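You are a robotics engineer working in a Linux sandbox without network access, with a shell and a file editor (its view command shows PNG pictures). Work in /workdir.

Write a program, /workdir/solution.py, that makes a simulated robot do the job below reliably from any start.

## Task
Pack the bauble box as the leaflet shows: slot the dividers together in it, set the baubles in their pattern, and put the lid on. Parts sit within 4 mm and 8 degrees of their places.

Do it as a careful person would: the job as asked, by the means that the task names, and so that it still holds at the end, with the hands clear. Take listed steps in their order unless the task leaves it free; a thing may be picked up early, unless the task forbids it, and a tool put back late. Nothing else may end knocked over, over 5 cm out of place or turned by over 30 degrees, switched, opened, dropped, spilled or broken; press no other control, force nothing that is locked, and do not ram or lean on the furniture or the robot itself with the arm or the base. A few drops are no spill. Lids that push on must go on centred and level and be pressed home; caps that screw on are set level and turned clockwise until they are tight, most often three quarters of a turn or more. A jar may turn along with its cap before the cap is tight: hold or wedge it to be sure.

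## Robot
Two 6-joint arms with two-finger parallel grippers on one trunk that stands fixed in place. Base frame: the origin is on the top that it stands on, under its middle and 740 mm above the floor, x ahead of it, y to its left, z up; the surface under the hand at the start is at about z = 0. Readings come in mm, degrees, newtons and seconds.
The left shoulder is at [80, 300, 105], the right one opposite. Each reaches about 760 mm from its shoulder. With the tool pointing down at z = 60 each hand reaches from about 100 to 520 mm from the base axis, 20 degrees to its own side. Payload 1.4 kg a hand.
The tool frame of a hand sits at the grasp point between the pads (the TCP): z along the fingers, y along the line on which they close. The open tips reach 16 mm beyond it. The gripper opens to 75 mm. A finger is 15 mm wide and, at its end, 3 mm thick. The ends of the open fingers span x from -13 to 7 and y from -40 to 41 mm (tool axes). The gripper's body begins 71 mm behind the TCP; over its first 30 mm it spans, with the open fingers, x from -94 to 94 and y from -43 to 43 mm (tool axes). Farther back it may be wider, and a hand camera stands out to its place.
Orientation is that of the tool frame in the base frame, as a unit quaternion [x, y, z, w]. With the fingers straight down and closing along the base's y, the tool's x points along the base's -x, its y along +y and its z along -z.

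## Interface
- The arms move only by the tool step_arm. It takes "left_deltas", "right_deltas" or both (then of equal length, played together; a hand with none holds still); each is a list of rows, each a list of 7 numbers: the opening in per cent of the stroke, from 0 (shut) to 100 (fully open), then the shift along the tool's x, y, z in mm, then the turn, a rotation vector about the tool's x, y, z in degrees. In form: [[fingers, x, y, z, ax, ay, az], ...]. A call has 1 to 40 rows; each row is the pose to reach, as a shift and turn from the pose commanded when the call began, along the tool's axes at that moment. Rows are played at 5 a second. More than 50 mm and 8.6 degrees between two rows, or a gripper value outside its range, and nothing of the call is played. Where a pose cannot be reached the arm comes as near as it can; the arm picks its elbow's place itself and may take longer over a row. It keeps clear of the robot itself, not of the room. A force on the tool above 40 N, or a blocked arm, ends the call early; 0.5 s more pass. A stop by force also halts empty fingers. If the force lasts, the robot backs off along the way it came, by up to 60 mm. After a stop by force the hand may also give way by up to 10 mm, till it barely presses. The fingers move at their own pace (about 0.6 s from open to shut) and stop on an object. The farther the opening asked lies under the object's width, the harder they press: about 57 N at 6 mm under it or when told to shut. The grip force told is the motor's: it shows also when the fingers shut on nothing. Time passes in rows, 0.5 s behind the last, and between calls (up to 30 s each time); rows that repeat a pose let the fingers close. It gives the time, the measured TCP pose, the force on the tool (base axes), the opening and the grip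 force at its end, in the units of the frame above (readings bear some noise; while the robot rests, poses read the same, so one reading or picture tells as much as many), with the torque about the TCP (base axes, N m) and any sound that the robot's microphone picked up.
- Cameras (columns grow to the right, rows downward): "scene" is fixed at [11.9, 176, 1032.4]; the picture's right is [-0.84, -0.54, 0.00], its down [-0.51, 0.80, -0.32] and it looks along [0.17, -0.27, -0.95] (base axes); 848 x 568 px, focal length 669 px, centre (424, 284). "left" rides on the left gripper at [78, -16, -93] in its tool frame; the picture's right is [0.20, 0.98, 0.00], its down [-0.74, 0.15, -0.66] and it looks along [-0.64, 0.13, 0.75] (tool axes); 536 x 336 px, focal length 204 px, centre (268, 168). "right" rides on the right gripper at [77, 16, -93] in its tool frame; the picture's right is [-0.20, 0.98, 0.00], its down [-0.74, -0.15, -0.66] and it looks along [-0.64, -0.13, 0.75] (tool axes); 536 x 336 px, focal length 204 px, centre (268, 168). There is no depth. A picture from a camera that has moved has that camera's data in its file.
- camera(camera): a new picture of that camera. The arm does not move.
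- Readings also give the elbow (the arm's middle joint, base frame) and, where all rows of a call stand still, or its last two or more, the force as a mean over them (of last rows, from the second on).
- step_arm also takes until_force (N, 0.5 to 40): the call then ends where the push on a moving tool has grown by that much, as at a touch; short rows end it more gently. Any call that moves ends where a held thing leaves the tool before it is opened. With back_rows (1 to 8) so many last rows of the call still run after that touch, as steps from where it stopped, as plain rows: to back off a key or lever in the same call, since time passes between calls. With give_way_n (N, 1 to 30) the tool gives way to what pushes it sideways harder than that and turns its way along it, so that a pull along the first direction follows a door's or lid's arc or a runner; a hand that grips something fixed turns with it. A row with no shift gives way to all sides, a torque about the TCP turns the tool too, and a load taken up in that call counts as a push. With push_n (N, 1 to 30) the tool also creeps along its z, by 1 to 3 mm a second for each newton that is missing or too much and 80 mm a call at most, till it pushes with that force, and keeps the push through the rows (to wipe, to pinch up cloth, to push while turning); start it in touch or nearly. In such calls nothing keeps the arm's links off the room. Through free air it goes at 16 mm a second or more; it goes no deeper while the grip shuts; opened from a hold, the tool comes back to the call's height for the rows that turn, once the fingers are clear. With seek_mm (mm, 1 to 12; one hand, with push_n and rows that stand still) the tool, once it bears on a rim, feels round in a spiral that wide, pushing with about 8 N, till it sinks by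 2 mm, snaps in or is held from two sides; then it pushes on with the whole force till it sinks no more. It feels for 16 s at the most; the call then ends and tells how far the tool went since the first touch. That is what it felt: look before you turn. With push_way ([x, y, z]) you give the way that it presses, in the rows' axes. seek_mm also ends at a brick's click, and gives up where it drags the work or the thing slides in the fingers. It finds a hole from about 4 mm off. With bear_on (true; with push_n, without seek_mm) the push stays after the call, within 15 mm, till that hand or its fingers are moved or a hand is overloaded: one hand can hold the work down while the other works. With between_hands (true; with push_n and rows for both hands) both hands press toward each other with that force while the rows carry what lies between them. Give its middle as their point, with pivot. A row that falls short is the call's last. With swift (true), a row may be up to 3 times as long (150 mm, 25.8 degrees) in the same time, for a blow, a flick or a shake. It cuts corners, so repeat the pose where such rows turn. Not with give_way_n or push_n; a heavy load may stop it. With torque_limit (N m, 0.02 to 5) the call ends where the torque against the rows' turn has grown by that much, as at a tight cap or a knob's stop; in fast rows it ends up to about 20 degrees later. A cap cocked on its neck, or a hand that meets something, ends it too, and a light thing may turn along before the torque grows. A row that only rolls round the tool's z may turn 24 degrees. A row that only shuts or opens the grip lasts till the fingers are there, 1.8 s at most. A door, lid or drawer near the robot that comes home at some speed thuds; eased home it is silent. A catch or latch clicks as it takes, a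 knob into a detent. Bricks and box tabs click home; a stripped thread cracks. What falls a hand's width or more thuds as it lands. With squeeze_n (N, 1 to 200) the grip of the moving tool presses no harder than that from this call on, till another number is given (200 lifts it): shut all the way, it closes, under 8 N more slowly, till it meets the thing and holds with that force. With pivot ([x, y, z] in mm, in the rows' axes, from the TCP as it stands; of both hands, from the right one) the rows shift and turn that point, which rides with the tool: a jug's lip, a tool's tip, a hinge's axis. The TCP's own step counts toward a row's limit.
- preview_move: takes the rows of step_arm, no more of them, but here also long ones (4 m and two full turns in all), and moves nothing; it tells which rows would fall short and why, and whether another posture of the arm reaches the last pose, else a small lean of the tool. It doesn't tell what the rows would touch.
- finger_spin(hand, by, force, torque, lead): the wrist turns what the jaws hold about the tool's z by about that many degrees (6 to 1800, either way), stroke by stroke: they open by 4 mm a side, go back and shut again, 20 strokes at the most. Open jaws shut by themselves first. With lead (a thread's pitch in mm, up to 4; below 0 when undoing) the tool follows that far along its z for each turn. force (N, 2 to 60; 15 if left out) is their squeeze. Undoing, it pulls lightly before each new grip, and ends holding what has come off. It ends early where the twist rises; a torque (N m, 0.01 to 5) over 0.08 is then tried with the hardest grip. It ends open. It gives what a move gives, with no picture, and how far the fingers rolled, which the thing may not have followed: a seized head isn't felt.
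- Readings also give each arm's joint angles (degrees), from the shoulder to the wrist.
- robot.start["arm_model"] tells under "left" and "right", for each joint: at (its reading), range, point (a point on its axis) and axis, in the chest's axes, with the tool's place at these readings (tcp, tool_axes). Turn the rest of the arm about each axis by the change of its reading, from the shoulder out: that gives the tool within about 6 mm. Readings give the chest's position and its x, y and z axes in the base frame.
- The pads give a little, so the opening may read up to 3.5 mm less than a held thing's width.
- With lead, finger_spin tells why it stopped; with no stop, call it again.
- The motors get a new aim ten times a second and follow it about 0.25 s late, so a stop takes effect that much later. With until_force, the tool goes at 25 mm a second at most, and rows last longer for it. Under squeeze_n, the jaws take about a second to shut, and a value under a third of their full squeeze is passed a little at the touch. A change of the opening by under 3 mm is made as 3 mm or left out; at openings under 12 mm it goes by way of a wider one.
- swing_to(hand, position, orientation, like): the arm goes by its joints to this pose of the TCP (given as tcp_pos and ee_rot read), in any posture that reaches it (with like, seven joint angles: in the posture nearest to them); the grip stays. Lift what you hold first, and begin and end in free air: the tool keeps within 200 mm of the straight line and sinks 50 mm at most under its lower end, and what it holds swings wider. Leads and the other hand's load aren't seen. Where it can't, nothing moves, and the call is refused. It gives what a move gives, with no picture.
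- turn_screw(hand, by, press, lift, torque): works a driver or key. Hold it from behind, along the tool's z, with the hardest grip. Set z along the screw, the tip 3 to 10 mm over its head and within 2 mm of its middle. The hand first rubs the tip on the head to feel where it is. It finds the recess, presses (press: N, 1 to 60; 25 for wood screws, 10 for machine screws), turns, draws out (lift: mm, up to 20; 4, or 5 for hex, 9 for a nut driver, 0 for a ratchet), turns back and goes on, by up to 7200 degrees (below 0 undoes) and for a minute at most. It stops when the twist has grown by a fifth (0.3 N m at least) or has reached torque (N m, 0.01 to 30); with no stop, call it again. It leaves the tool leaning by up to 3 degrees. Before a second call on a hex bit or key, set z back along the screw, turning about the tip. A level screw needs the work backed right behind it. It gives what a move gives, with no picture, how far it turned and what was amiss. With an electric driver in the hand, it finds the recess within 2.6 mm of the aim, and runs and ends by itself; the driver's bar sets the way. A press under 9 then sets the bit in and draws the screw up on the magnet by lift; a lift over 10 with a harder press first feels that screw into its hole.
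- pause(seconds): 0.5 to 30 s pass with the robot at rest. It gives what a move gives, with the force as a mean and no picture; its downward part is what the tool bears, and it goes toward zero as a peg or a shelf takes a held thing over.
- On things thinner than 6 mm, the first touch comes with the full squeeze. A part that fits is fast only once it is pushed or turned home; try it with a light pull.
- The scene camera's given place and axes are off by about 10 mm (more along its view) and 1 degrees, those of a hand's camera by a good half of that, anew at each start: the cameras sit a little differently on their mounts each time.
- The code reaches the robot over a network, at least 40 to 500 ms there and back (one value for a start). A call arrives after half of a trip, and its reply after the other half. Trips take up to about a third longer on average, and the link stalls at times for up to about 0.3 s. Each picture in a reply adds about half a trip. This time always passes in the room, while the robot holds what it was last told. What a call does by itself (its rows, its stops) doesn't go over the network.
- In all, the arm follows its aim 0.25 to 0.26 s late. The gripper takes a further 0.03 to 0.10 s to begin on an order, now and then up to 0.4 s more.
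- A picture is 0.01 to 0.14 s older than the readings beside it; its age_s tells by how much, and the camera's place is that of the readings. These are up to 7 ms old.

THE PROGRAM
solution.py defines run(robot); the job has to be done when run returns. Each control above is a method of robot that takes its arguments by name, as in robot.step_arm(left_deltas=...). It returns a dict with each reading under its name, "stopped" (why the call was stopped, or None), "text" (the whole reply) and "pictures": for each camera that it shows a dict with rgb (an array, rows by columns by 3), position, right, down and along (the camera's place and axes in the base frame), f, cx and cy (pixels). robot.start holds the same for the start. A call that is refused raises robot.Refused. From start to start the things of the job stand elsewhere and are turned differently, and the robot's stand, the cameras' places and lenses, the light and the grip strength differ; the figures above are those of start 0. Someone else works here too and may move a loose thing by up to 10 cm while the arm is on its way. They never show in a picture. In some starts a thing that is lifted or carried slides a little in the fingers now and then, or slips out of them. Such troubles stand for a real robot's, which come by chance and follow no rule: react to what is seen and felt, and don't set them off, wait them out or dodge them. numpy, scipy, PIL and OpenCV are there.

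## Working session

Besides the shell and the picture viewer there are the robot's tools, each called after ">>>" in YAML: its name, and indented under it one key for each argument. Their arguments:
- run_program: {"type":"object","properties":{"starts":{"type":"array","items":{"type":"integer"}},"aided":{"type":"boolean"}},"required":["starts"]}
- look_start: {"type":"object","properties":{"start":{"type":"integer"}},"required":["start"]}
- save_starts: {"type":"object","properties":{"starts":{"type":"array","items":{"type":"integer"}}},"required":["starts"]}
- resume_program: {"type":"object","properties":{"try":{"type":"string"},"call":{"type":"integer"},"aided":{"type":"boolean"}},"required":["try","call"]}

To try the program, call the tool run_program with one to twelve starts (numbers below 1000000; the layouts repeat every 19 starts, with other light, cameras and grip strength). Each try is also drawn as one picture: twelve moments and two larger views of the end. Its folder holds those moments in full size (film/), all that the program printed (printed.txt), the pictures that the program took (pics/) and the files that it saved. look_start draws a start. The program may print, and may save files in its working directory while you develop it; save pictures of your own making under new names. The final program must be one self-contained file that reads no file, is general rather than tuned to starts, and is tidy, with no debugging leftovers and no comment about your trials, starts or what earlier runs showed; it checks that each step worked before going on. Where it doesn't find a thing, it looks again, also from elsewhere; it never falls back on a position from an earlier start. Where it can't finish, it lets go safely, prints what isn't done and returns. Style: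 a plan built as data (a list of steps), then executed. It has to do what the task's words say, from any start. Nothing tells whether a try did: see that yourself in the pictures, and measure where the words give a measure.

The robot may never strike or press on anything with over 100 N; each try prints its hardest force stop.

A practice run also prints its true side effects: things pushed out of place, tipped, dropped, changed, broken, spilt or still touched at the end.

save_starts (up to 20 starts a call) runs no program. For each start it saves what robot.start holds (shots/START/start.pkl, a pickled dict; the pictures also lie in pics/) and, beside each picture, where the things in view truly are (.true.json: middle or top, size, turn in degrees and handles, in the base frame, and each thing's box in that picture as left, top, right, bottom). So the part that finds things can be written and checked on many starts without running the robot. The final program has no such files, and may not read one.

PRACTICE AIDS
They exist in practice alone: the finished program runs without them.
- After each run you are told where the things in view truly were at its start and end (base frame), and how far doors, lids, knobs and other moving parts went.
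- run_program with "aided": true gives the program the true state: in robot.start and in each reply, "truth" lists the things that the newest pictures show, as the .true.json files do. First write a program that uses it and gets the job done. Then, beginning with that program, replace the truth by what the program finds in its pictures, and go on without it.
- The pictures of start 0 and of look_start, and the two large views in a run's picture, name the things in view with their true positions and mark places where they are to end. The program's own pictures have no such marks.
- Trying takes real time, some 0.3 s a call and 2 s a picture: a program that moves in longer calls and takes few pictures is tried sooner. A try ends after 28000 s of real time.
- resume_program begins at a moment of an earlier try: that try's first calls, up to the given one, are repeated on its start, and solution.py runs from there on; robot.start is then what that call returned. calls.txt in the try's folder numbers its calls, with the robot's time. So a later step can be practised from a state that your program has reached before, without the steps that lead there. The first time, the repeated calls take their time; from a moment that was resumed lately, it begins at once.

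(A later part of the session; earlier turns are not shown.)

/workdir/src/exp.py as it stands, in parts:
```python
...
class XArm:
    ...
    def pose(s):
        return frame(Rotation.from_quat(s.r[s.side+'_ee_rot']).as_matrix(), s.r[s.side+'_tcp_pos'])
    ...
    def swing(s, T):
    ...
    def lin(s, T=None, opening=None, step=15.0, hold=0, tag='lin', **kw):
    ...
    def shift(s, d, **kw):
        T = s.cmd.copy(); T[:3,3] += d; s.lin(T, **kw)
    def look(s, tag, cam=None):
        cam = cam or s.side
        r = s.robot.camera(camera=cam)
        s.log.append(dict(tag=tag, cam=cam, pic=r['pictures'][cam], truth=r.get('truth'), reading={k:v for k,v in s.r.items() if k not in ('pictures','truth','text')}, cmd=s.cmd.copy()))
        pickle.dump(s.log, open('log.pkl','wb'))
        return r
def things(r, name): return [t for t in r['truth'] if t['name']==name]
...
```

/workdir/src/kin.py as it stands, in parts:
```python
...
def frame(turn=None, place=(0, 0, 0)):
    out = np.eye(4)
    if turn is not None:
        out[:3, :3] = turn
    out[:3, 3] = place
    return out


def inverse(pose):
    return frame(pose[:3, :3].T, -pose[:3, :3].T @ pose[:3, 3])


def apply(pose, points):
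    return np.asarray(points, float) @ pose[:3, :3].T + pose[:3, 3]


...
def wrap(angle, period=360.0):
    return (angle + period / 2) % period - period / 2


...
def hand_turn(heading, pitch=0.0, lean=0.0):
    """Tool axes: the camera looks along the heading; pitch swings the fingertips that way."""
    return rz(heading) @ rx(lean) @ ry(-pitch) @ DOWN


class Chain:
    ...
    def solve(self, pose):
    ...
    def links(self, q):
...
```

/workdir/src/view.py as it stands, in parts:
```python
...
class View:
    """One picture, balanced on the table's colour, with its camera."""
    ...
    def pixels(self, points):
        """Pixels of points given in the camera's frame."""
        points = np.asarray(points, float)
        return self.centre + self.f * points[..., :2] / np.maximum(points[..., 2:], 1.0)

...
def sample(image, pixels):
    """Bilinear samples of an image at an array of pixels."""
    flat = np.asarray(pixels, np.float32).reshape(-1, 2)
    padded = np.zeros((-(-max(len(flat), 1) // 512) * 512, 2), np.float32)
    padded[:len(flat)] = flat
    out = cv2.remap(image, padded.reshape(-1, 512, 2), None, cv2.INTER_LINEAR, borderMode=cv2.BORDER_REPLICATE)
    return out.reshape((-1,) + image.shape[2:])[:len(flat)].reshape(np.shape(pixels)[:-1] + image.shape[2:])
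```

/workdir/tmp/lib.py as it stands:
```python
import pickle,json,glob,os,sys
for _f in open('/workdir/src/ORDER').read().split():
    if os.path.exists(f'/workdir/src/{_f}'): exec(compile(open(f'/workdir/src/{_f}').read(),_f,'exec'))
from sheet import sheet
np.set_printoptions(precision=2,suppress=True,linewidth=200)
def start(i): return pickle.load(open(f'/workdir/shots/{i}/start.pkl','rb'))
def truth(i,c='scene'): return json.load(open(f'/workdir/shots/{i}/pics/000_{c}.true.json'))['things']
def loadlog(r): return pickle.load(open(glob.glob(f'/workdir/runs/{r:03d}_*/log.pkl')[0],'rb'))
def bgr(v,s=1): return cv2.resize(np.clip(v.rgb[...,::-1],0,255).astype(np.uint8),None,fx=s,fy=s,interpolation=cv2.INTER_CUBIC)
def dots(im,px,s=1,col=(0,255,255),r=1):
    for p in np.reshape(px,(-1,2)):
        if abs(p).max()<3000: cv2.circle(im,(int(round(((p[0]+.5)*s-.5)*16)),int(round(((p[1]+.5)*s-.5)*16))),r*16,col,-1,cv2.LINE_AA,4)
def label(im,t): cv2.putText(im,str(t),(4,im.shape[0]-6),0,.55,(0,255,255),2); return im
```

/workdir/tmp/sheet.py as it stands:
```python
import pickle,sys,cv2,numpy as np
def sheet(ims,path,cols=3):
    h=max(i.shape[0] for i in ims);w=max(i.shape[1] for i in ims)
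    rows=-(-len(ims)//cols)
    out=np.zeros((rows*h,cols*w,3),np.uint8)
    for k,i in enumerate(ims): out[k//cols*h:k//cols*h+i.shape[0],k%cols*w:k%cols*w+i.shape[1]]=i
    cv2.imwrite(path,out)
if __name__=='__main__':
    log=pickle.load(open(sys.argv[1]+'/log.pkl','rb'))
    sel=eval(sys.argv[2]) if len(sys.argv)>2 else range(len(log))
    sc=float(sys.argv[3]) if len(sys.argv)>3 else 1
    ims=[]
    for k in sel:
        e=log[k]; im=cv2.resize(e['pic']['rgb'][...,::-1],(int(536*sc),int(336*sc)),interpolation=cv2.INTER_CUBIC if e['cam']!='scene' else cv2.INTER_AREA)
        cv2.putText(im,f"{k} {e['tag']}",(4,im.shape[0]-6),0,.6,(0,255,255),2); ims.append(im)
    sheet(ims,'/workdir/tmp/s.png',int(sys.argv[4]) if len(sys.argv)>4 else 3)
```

>>> run_program:
  starts: [8]
  aided: true

```text
start 8: the program ran to its end; ended at 159 s after 121 calls; force stops 0; side effects: none; picture: runs/007_start8/film.png
truly, at the start (base frame, mm): bauble box middle [350.0, 145.0, 27.0], turned -93.0 degrees; red divider middle [407.0, 364.0, 26.0], turned -93.0 degrees; red divider middle [455.0, 361.0, 26.0], turned -93.0 degrees; green divider middle [412.0, -120.0, 26.0], turned -90.0 degrees; green divider middle [460.0, -120.0, 26.0], turned -90.0 degrees; silver bauble middle [164.0, -152.0, 21.0], turned -4.0 degrees; gold bauble middle [135.0, -7.0, 21.0], turned -165.0 degrees; gold bauble middle [166.0, -81.0, 21.0], turned -167.0 degrees; gold bauble middle [354.0, -184.0, 33.0], turned -90.0 degrees; gold bauble middle [292.0, -56.0, 33.0], turned -90.0 degrees; red bauble middle [292.0, -120.0, 33.0], turned -90.0 degrees; red bauble middle [354.0, -56.0, 33.0], turned -90.0 degrees; red bauble middle [292.0, -184.0, 33.0], turned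 -90.0 degrees; red bauble middle [354.0, -120.0, 33.0], turned -90.0 degrees; window lid middle [267.0, 396.0, 37.0], turned -150.0 degrees; parts board middle [335.0, 368.0, 8.0], turned -93.0 degrees
truly, at the end (base frame, mm): bauble box middle [350.0, 145.0, 27.0], turned -93.0 degrees; red divider middle [407.0, 364.0, 26.0], turned -93.0 degrees; red divider middle [455.0, 361.0, 26.0], turned -93.0 degrees; green divider middle [412.0, -120.0, 26.0], turned -90.0 degrees; green divider middle [460.0, -120.0, 26.0], turned -90.0 degrees; silver bauble middle [164.0, -152.0, 21.0], turned -4.0 degrees; gold bauble middle [135.0, -7.0, 21.0], turned -165.0 degrees; gold bauble middle [166.0, -81.0, 21.0], turned -167.0 degrees; gold bauble middle [351.0, -329.0, 21.0], turned -88.0 degrees; red bauble middle [251.0, -445.0, 21.0], turned -94.0 degrees; red bauble middle [353.0, -447.0, 21.0], turned -93.0 degrees; red bauble middle [292.0, -184.0, 33.0], turned -90.0 degrees; red bauble middle [354.0, -120.0, 33.0], turned -90.0 degrees; window lid middle [267.0, 396.0, 37.0], turned -150.0 degrees; parts board middle [335.0, 368.0, 8.0], turned -93.0 degrees; box leaflet middle [607.0, 73.0, 133.0], turned -93.0 degrees
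0.2 -1.5  2.8] rot [-0.5  0.  -0.2] F [0.4, 0.3, 1.5] o 39.8 0.1 
   T 2 [251.0, -445.0, 21.0] 31
   T 2 [251.0, -445.0, 21.0] 31
   T 2 [251.0, -445.0, 21.0] 31
   T 2 [251.0, -445.0, 21.0] 31
   T 2 [251.0, -445.0, 21.0] 31
   T 2 [251.0, -445.0, 21.0] 31
   T 2 [251.0, -445.0, 21.0] 31
   T 2 [251.0, -445.0, 21.0] 31
lin t 112.7 pos [ 249.3 -451.3   21.9] err [-0.7 -1.3  2.3] rot [-0.4  0.  -0.2] F [-0.1, 0.8, 1.9] o 49.8 0.1 
   T 2 [251.0, -445.0, 21.0] 31
lin t 115.4 pos [ 248.2 -449.6   84.9] err [-1.8  0.4 -4.7] rot [ 0.1  0.5 -0.1] F [-0.5, 0.8, -3.2] o 49.8 0.1 
   T 2 [251.0, -445.0, 21.0] 31
lin t 120.5 pos [ 248.4 -449.4   85.9] err [-1.6  0.6 -3.7] rot [ 0.3  0.4 -0.1] F [1.3, 1.5, -3.4] o 59.8 0.1 
swing t 122.6 pos [352.3 -54.5 102.4] err [-1.7  1.5  2.4] rot [ 0.8 -0.3  0.5] F [-8.3, -5.4, -3.3] o 59.8 0.0 
lin t 124.6 pos [353.3 -52.4  38.9] err [-0.7  3.6  6.9] rot [ 0.9 -0.3  0.4] F [0.2, 0.5, 2.0] o 59.8 0.1 
lin t 128.2 pos [353.1 -53.5  35.8] err [-0.9  2.5  3.8] rot [ 0.5 -0.   0.2] F [-1.1, 0.4, 1.1] o 36.7 9.3 
lin t 130.0 pos [352.6 -55.3  83.6] err [-1.4  0.7 -8.4] rot [-0.5  1.1  0.4] F [-2.0, -1.7, -1.9] o 36.7 9.2 
swing t 131.9 pos [ 352.8 -452.    76.8] err [ 2.8 -2.  -3.2] rot [-0.4  0.5 -0.3] F [4.7, -2.0, 0.5] o 36.7 9.5 
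lin t 133.6 pos [ 350.9 -451.9   39.9] err [ 0.9 -1.9  4.9] rot [-0.8 -0.3 -0.4] F [3.2, -0.6, 0.9] o 36.7 9.3 
   over [352.0, -448.0, 41.0] 4
lin t 135.9 pos [ 351.1 -451.2   30.6] err [ 1.1 -1.2  5.2] rot [-0.7 -0.4 -0.3] F [1.9, -2.0, 1.0] o 36.7 9.8 
   over [352.0, -448.0, 32.0] 4
lin t 137.9 pos [ 350.1 -451.5   28.5] err [ 0.1 -1.5  5.5] rot [-0.7 -0.4 -0.4] F [0.0, -0.4, 1.9] o 36.7 9.9 
   over [352.0, -448.0, 30.0] 4
lin t 139.9 pos [ 350.8 -451.3   27.5] err [ 0.8 -1.3  5.5] rot [-0.7 -0.4 -0.3] F [1.9, -1.4, 1.7] o 36.7 9.5 
   over [352.0, -448.0, 29.0] 4
lin t 142.3 pos [ 349.7 -451.5   26.2] err [-0.3 -1.5  4.2] rot [-0.7 -0.3 -0.3] F [0.4, 0.3, 1.5] o 39.7 0.0 
   T 3 [353.0, -447.0, 21.0] 0
   T 3 [353.0, -447.0, 21.0] 0
   T 3 [353.0, -447.0, 21.0] 0
   T 3 [353.0, -447.0, 21.0] 0
   T 3 [353.0, -447.0, 21.0] 0
   T 3 [353.0, -447.0, 21.0] 0
   T 3 [353.0, -447.0, 21.0] 0
   T 3 [353.0, -447.0, 21.0] 0
lin t 152.7 pos [ 349.3 -451.    25.7] err [-0.7 -1.   3.7] rot [-0.6 -0.1 -0.2] F [-0.6, 0.2, 0.8] o 49.7 0.0 
   T 3 [353.0, -447.0, 21.0] 0
lin t 155.4 pos [ 348.6 -450.3   85.5] err [-1.4 -0.3 -6.5] rot [-0.1  1.   0. ] F [3.8, -1.5, -1.0] o 49.7 0.0 
   T 3 [353.0, -447.0, 21.0] 0
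```

```bash
cd /workdir; grep -E "   T|over|o (40|39|41)" runs/007*/printed.txt | cut -c1-130; sed -n 8,30p runs/007*/calls.txt | tr '\n' ';'
```

```text
   over [253.0, -326.0, 36.0] 2
   over [253.0, -326.0, 24.0] 2
   over [254.0, -326.0, 22.0] 2
   over [254.0, -326.0, 21.0] 2
lin t 22.1 pos [ 251.  -329.4   22. ] err [1.  0.6 2.4] rot [-0.  -0.2 -0.2] F [-0.3, 1.4, 0.9] o 39.8 0.0 
   T 0 [254.0, -326.0, 21.0] 0
   T 0 [254.0, -326.0, 21.0] 0
   T 0 [254.0, -326.0, 21.0] 0
   T 0 [254.0, -326.0, 21.0] 0
   T 0 [254.0, -326.0, 21.0] 0
   T 0 [254.0, -326.0, 21.0] 0
   T 0 [254.0, -326.0, 21.0] 0
   T 0 [254.0, -326.0, 21.0] 0
   T 0 [254.0, -326.0, 21.0] 0
   T 0 [254.0, -326.0, 21.0] 0
   over [348.0, -329.0, 42.0] 7
   over [349.0, -329.0, 25.0] 7
   over [349.0, -329.0, 22.0] 7
   over [349.0, -329.0, 21.0] 7
lin t 63.2 pos [ 351.2 -330.8   17.7] err [ 1.2 -0.8  5.7] rot [-0.5 -0.5 -0.2] F [-0.5, 0.2, 2.6] o 40.1 0.2 
   T 1 [351.0, -329.0, 21.0] 0
   T 1 [351.0, -329.0, 21.0] 0
   T 1 [351.0, -329.0, 21.0] 0
   T 1 [351.0, -329.0, 21.0] 0
   T 1 [351.0, -329.0, 21.0] 0
   T 1 [351.0, -329.0, 21.0] 0
   T 1 [351.0, -329.0, 21.0] 0
   T 1 [351.0, -329.0, 21.0] 0
   T 1 [351.0, -329.0, 21.0] 0
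   T 1 [351.0, -329.0, 21.0] 0
   over [254.0, -444.0, 36.0] 24
   over [254.0, -444.0, 24.0] 24
   over [253.0, -444.0, 22.0] 24
   over [254.0, -444.0, 21.0] 24
lin t 102.4 pos [ 249.8 -451.5   22.4] err [-0.2 -1.5  2.8] rot [-0.5  0.  -0.2] F [0.4, 0.3, 1.5] o 39.8 0.1 
   T 2 [251.0, -445.0, 21.0] 31
   T 2 [251.0, -445.0, 21.0] 31
   T 2 [251.0, -445.0, 21.0] 31
   T 2 [251.0, -445.0, 21.0] 31
   T 2 [251.0, -445.0, 21.0] 31
   T 2 [251.0, -445.0, 21.0] 31
   T 2 [251.0, -445.0, 21.0] 31
   T 2 [251.0, -445.0, 21.0] 31
   T 2 [251.0, -445.0, 21.0] 31
   T 2 [251.0, -445.0, 21.0] 31
   over [352.0, -448.0, 41.0] 4
   over [352.0, -448.0, 32.0] 4
   over [352.0, -448.0, 30.0] 4
   over [352.0, -448.0, 29.0] 4
lin t 142.3 pos [ 349.7 -451.5   26.2] err [-0.3 -1.5  4.2] rot [-0.7 -0.3 -0.3] F [0.4, 0.3, 1.5] o 39.7 0.0 
   T 3 [353.0, -447.0, 21.0] 0
   T 3 [353.0, -447.0, 21.0] 0
   T 3 [353.0, -447.0, 21.0] 0
   T 3 [353.0, -447.0, 21.0] 0
   T 3 [353.0, -447.0, 21.0] 0
   T 3 [353.0, -447.0, 21.0] 0
   T 3 [353.0, -447.0, 21.0] 0
   T 3 [353.0, -447.0, 21.0] 0
   T 3 [353.0, -447.0, 21.0] 0
   T 3 [353.0, -447.0, 21.0] 0
8 13.8 s camera;9 15.7 s step_arm;10 16.2 s camera;11 17.6 s step_arm;12 18.1 s camera;13 19.6 s step_arm;14 20.1 s camera;15 22.1 s step_arm;16 22.6 s camera;17 23.4 s camera;18 24.2 s camera;19 24.9 s camera;20 26.7 s pause;21 27.1 s camera;22 27.9 s camera;23 29.6 s pause;24 30.1 s camera;25 30.9 s camera;26 32.3 s step_arm;27 32.8 s camera;28 35.1 s step_arm;29 38.1 s pause;30 38.6 s camera;
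```

```bash
cd /workdir
cat src/kin.py src/exp.py > solution.py; cat >> solution.py <<'E'
def run(robot):
    log=[]; L=XArm(robot,'left',log); R=XArm(robot,'right',log)
    Q=[]
    def rec(A,tag): Q.append((tag,A.side,A.r['t'],A.chain.solve(A.cmd),A.q(),A.chain.solve(A.pose()))); pickle.dump(Q,open('q.pkl','wb'))
    def both(tag,A,B):
        B.look(tag); log[-1]['other']=A.pose(); pickle.dump(log,open('log.pkl','wb'))
    R.swing(frame(hand_turn(80,50),[240,-110,190]))
    for o in (75,0):
        L.lin(opening=o,hold=2)
        for h in (-10,-100):
            L.swing(frame(hand_turn(h),[270,50,125])); both('grip',L,R)
    d=min(things(robot.start,'red divider'),key=lambda t:t['centre'][0]); h=wrap(d['yaw']+90,180)-90
    L.lin(opening=36); L.swing(frame(hand_turn(h),[*d['centre'][:2],110])); L.shift((0,0,-68)); L.lin(opening=0,hold=3); L.shift((0,0,70))
    L.swing(frame(hand_turn(-10,10),[260,-30,175])); both('red',L,R); L.look('own')
    L.swing(frame(hand_turn(-10,0),[300,200,130]))
    d=min(things(robot.start,'green divider'),key=lambda t:t['centre'][0]); h=wrap(d['yaw']+90,180)-90
    R.lin(opening=36); R.swing(frame(hand_turn(h),[*d['centre'][:2],100])); R.shift((0,0,-58)); R.lin(opening=0,hold=3); R.shift((0,0,60))
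    R.swing(frame(hand_turn(10,10),[260,-110,175])); R.look('own')
    L.swing(frame(hand_turn(-80,50),[290,10,200])); both('green',R,L)
    L.swing(frame(hand_turn(-10,0),[300,250,130]))
    R.swing(frame(hand_turn(10,0),[320,-300,130])); rec(R,'swing')
    q0=R.chain.solve(R.cmd)
    for j in range(6):
        for s in (2,2.3,2.6,2.3,2.0,1.7,1.4,1.1,0.8,0.5,-2,0):
            q=q0.copy(); q[j]+=s; R.lin(R.chain.links(q)[1],step=40); rec(R,(j,s))
        R.r=robot.pause(seconds=2); rec(R,(j,'pause'))
E
```

```text
(no output)
```

>>> run_program:
  starts: [12]
  aided: true

```text
start 12: the program ran to its end; ended at 106 s after 109 calls; force stops 0; side effects: baubles red strip0 is still touched; baubles green strip0 is still touched; picture: runs/008_start12/film.png
truly, at the start (base frame, mm): bauble box middle [272.0, 119.0, 27.0], turned -51.0 degrees; red divider middle [411.0, 365.0, 26.0], turned -90.0 degrees; red divider middle [459.0, 365.0, 26.0], turned -90.0 degrees; green divider middle [412.0, -120.0, 26.0], turned -90.0 degrees; green divider middle [460.0, -120.0, 26.0], turned -90.0 degrees; silver bauble middle [136.0, -201.0, 17.0], turned 107.0 degrees; gold bauble middle [152.0, -32.0, 21.0], turned 128.0 degrees; gold bauble middle [145.0, -114.0, 21.0], turned 112.0 degrees; gold bauble middle [470.0, -273.0, 18.0], turned 125.0 degrees; gold bauble middle [292.0, -56.0, 33.0], turned -90.0 degrees; red bauble middle [292.0, -120.0, 33.0], turned -90.0 degrees; red bauble middle [354.0, -56.0, 33.0], turned -90.0 degrees; red bauble middle [292.0, -184.0, 33.0], turned -90.0 degrees; red bauble middle [354.0, -120.0, 33.0], turned -90.0 degrees; window lid middle [274.0, 456.0, 37.0], turned 8.0 degrees; parts board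 middle [339.0, 365.0, 8.0], turned -90.0 degrees
truly, at the end (base frame, mm): bauble box middle [272.0, 119.0, 27.0], turned -51.0 degrees; red divider middle [303.0, 251.0, 108.0], turned -10.0 degrees; red divider middle [459.0, 365.0, 26.0], turned -90.0 degrees; green divider middle [321.0, -299.0, 111.0], turned 12.0 degrees; green divider middle [460.0, -120.0, 26.0], turned -90.0 degrees; silver bauble middle [136.0, -201.0, 17.0], turned 107.0 degrees; gold bauble middle [152.0, -32.0, 21.0], turned 128.0 degrees; gold bauble middle [145.0, -114.0, 21.0], turned 112.0 degrees; gold bauble middle [470.0, -273.0, 18.0], turned 125.0 degrees; gold bauble middle [291.0, -56.0, 33.0], turned -90.0 degrees; red bauble middle [292.0, -120.0, 33.0], turned -90.0 degrees; red bauble middle [353.0, -56.0, 33.0], turned -90.0 degrees; red bauble middle [292.0, -184.0, 33.0], turned -90.0 degrees; red bauble middle [354.0, -120.0, 33.0], turned -90.0 degrees; window lid middle [274.0, 456.0, 37.0], turned 8.0 degrees; parts board middle [339.0, 365.0, 8.0], turned -90.0 degrees
3] rot [ 0.5 -0.2 -0.1] F [2.7, -0.5, 0.8] o 1.7 51.8 
lin t 84.2 pos [ 321.2 -306.4  130.3] err [ 1.   1.1 -0.2] rot [ 0.6 -0.2 -0.1] F [1.3, 0.4, -0.3] o 1.7 52.3 
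lin t 85.0 pos [ 321.1 -306.6  130.2] err [ 0.9  0.1 -0.2] rot [ 0.4 -0.2 -0.1] F [-0.7, 1.0, 0.1] o 1.7 52.3 
lin t 85.8 pos [ 321.4 -305.9  130.2] err [ 1.3 -0.1 -0.1] rot [ 0.1 -0.2 -0. ] F [2.6, -0.1, 1.4] o 1.7 51.5 
lin t 86.6 pos [ 321.5 -305.2  130.1] err [ 1.4 -0.3 -0.2] rot [-0.1 -0.2 -0.1] F [1.4, 0.4, -0.5] o 1.7 52.0 
lin t 87.4 pos [ 321.3 -304.7  130.2] err [ 1.2 -0.6 -0. ] rot [-0.3 -0.1 -0. ] F [-1.0, 0.0, -1.8] o 1.7 52.7 
lin t 88.2 pos [ 321.  -304.7  130.1] err [ 0.9 -1.5 -0.1] rot [-0.6 -0.1 -0. ] F [-0.9, -0.3, -0.8] o 1.7 52.1 
lin t 89.0 pos [ 321.4 -302.7  129.8] err [ 1.3 -0.4 -0.3] rot [-0.1 -0.3  0.1] F [-0.5, 0.3, -0.1] o 1.7 51.6 
lin t 89.8 pos [ 321.4 -302.3  129.8] err [ 1.4 -0.8 -0.3] rot [-0.4 -0.3  0.1] F [0.2, 0.4, -0.4] o 1.7 52.2 
lin t 90.6 pos [ 319.8 -294.7  129.9] err [-0.1 -0.5  0. ] rot [-0.3 -0.   0.1] F [-2.4, -1.0, -1.8] o 1.7 51.6 
lin t 91.4 pos [ 320.1 -298.9  129.8] err [ 0.1  1.1 -0.2] rot [ 0.5 -0.1 -0. ] F [1.2, 0.4, -0.1] o 1.7 52.3 
lin t 94.9 pos [ 320.2 -297.3  129.8] err [ 0.4  1.2 -0.2] rot [ 0.4 -0.1  0.1] F [-2.1, -0.2, -0.6] o 1.7 52.0 
lin t 95.7 pos [ 320.2 -297.6  129.8] err [ 0.5  0.7 -0.2] rot [ 0.4 -0.1  0.2] F [1.1, -0.1, -0.3] o 1.7 52.1 
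lin t 96.5 pos [ 320.1 -297.7  129.8] err [ 0.4  0.3 -0.2] rot [ 0.4 -0.1  0.5] F [1.3, 0.3, 0.8] o 1.7 51.8 
lin t 97.3 pos [ 320.1 -297.7  129.8] err [ 0.4  0.6 -0.2] rot [ 0.4 -0.1  0.2] F [1.3, -0.5, 0.6] o 1.7 52.4 
lin t 98.1 pos [ 320.1 -297.7  129.8] err [ 0.3  0.8 -0.2] rot [0.3 0.  0. ] F [0.0, 0.4, -0.6] o 1.7 51.6 
lin t 98.9 pos [ 320.1 -297.8  129.8] err [ 0.3  0.9 -0.2] rot [ 0.4 -0.1 -0. ] F [0.5, 0.3, 0.5] o 1.7 52.7 
lin t 99.7 pos [ 320.1 -297.8  129.8] err [ 0.3  1.1 -0.2] rot [ 0.4 -0.1 -0.3] F [1.3, 0.6, -0.4] o 1.7 52.0 
lin t 100.5 pos [ 320.1 -298.2  129.9] err [ 0.2  1.  -0.1] rot [ 0.4 -0.1 -0.4] F [0.6, 0.1, 1.0] o 1.7 52.0 
lin t 101.3 pos [ 320.1 -298.4  129.9] err [ 0.2  1.  -0.1] rot [ 0.4 -0.1 -0.5] F [1.6, 0.3, -0.3] o 1.7 51.6 
lin t 102.1 pos [ 320.1 -298.7  129.8] err [ 0.2  0.9 -0.2] rot [ 0.4 -0.1 -0.6] F [1.0, 0.4, 0.9] o 1.7 51.7 
lin t 102.9 pos [ 320.2 -301.   129.8] err [-0.1  0.5 -0.2] rot [ 0.3  0.  -0.2] F [-1.0, -0.6, 0.3] o 1.7 51.5 
lin t 103.7 pos [ 320.4 -300.   130. ] err [0.4 0.  0. ] rot [0.3 0.  0.4] F [-0.1, 0.4, -0.9] o 1.7 51.9
```

```bash
cd /workdir; grep -E "refus|margin|stopped|reach" runs/008*/printed.txt | cut -c1-250; cat > tmp/t5.py <<'E'
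from lib import *
Q=pickle.load(open(glob.glob('runs/008*/q.pkl')[0],'rb'))
for j in range(6):
    print(j,' '.join(f"{q[0][1]}:{q[5][j]-Q[0][3][j]:.2f}" for q in Q[1:] if q[0][0]==j))
print(np.array([q[5]-q[3] for q in Q[1:28]]).round(2).T)
log=loadlog(8); ims=[]
for e in log:
    if 'other' not in e: continue
    v=View(e['pic']); O=e['other']; eye=apply(inverse(O),v.pose[:3,3])
    a,b=np.meshgrid(np.arange(-130,130,.5),np.arange(-200,60,.5))
    side=abs(eye[1])>abs(eye[0])
    P=np.stack([a,a*0,b] if side else [a*0,a,b],-1)
    im=np.clip(255*(sample(v.rgb,v.pixels(apply(inverse(v.pose)@O,P)))[...,::-1].clip(0)/255)**.6,0,255).astype(np.uint8).copy()
    for x in range(-120,130,20): cv2.line(im,((x+130)*2,0),((x+130)*2,520),(0,0,255) if x==0 else (200,200,0),1)
    for z in range(-200,60,20): cv2.line(im,(0,(z+200)*2),(520,(z+200)*2),(0,0,255) if z==0 else (200,200,0),1)
    ims.append(label(im,f"{'xz' if side else 'yz'} eye {eye.round(0)}"))
sheet(ims,'tmp/s.png',3)
E
python3 tmp/t5.py
```

```text
  ! margin -1.0103999613941 [57.2 29.3 54.9 89.  97.3 46.8]
0 2:1.82 2.3:2.05 2.6:2.46 2.3:2.40 2.0:2.25 1.7:1.99 1.4:1.53 1.1:1.37 0.8:1.20 0.5:0.70 -2:-1.84 0:-0.38 pause:-0.15
1 2:1.09 2.3:2.01 2.6:2.10 2.3:2.05 2.0:2.09 1.7:2.14 1.4:2.05 1.1:1.76 0.8:1.80 0.5:1.39 -2:-1.21 0:-0.70 pause:-0.64
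2 2:1.41 2.3:1.80 2.6:1.90 2.3:1.96 2.0:1.87 1.7:1.87 1.4:1.73 1.1:1.62 0.8:1.49 0.5:0.58 -2:-1.83 0:-1.01 pause:-0.99
3 2:1.86 2.3:1.75 2.6:2.11 2.3:2.33 2.0:2.29 1.7:2.29 1.4:1.72 1.1:1.82 0.8:1.43 0.5:1.41 -2:-1.69 0:-0.35 pause:-0.27
4 2:1.48 2.3:1.82 2.6:2.05 2.3:1.94 2.0:1.94 1.7:1.82 1.4:1.72 1.1:1.72 0.8:0.90 0.5:0.90 -2:-1.72 0:-0.46 pause:-0.57
5 2:1.90 2.3:2.05 2.6:2.03 2.3:2.03 2.0:1.94 1.7:1.71 1.4:1.71 1.1:1.44 0.8:1.21 0.5:0.96 -2:-1.94 0:-0.57 pause:-0.57
[[-0.18 -0.25 -0.14  0.1   0.25  0.29  0.13  0.27  0.4   0.2   0.16 -0.38 -0.15 -0.04 -0.16 -0.06 -0.05 -0.01 -0.1  -0.05 -0.05 -0.08 -0.    0.   -0.01 -0.06  0.01]
 [-0.37 -0.3  -0.38 -0.28 -0.34 -0.14 -0.12 -0.17 -0.16 -0.08 -0.05 -0.09 -0.08 -0.91 -0.29 -0.5  -0.25  0.09  0.44  0.65  0.66  1.    0.89  0.79 -0.7  -0.64 -0.38]
 [-0.21 -0.28 -0.13 -0.18 -0.12 -0.29 -0.26 -0.17 -0.17 -0.26 -0.3  -0.22 -0.21 -0.07 -0.13 -0.05 -0.02 -0.07 -0.14 -0.09 -0.07 -0.12 -0.13 -0.21 -0.07 -0.1  -0.59]
 [-0.14 -0.01 -0.18 -0.12 -0.13  0.07 -0.08 -0.12 -0.02 -0.02 -0.   -0.03 -0.06 -0.11  0.07  0.01  0.03  0.03  0.06  0.09 -0.09  0.04 -0.01  0.04 -0.15 -0.07 -0.01]
 [ 0.66  0.32  0.32  0.32  0.32  0.21  0.09  0.21  0.21  0.21  0.09  0.09  0.21  0.17  0.12  0.13  0.13  0.13  0.13  0.13  0.1  -0.01  0.08  0.15  0.06  0.07  0.18]
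 [ 0.34  0.34  0.4   0.34  0.19  0.06  0.05  0.01  0.06  0.14  0.01  0.1   0.09  0.09  0.08  0.18  0.2   0.12  0.14  0.2   0.09  0.05  0.13  0.13  0.12  0.19  0.14]]
```

View /workdir/tmp/s.png

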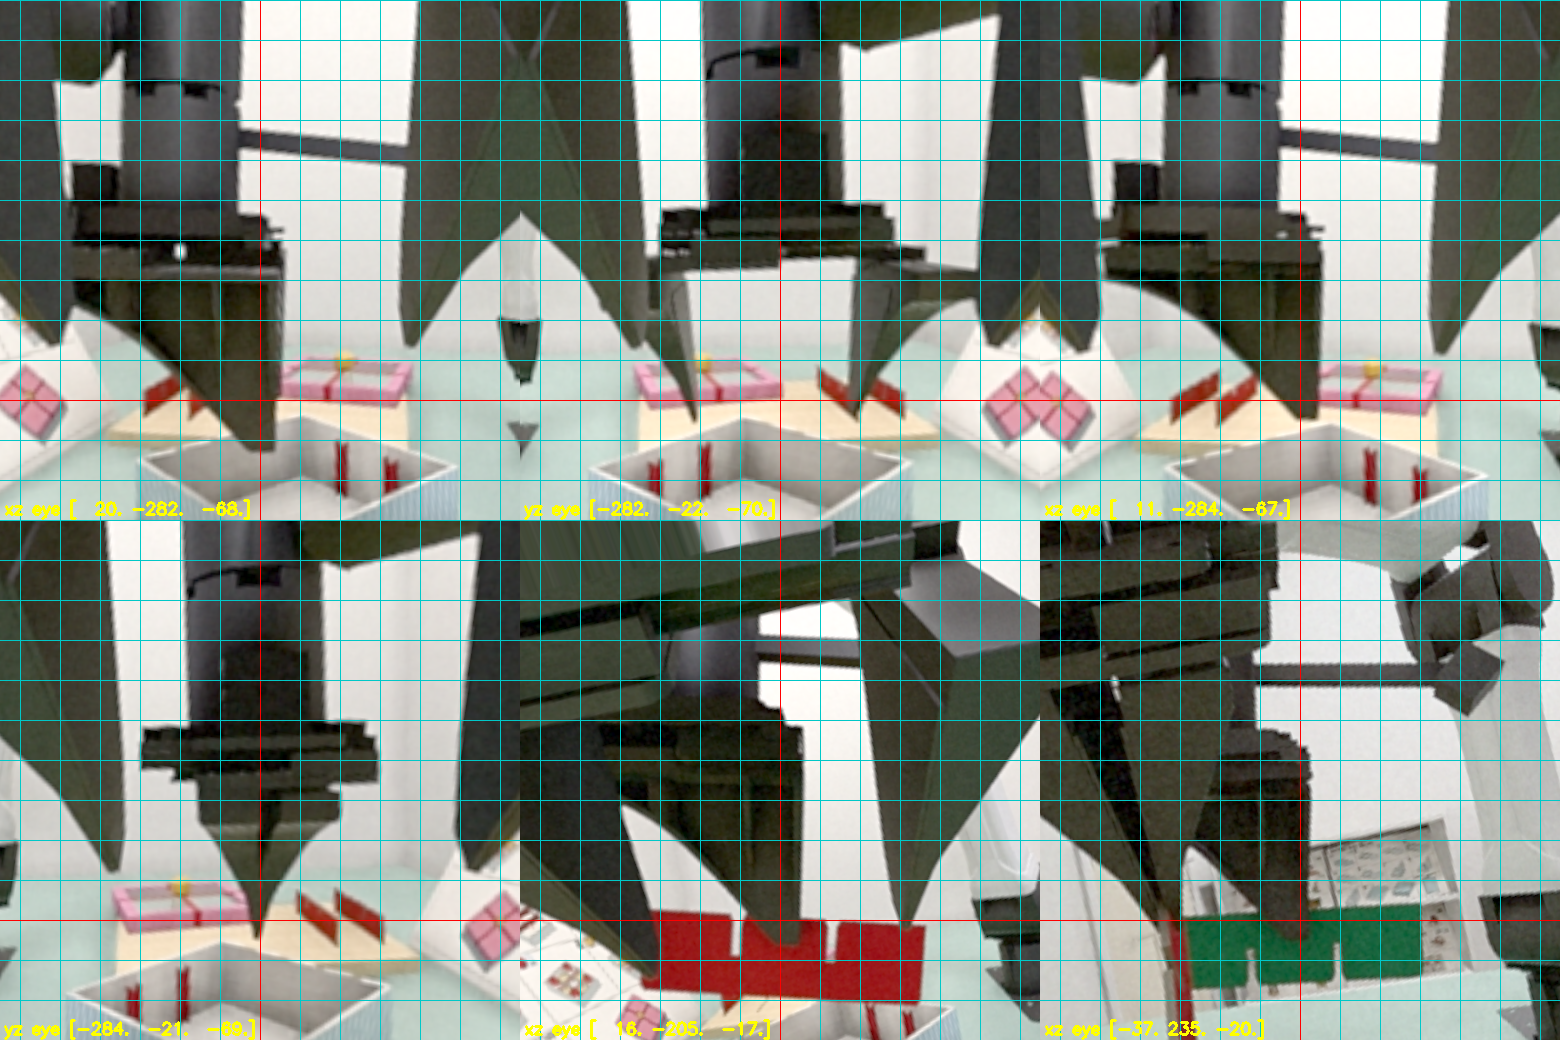

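```bash
cd /workdir; ls; ls src tmp runs
```

```text
pics
runs
shots
solution.py
src
start0
tmp
runs:
002_start10
003_start16
004_start16
005_start11
006_start10
007_start8
008_start12

src:
ORDER
box.py
exp.py
fit.py
kin.py
view.py

tmp:
boxfits.pkl
leaf0.png
lib.py
ov.py
ov0.png
ov1.png
ov2.png
ov3.png
ov4.png
s.png
sheet.py
t1.py
t2.py
t3.py
t4.py
t5.py
z.png
```

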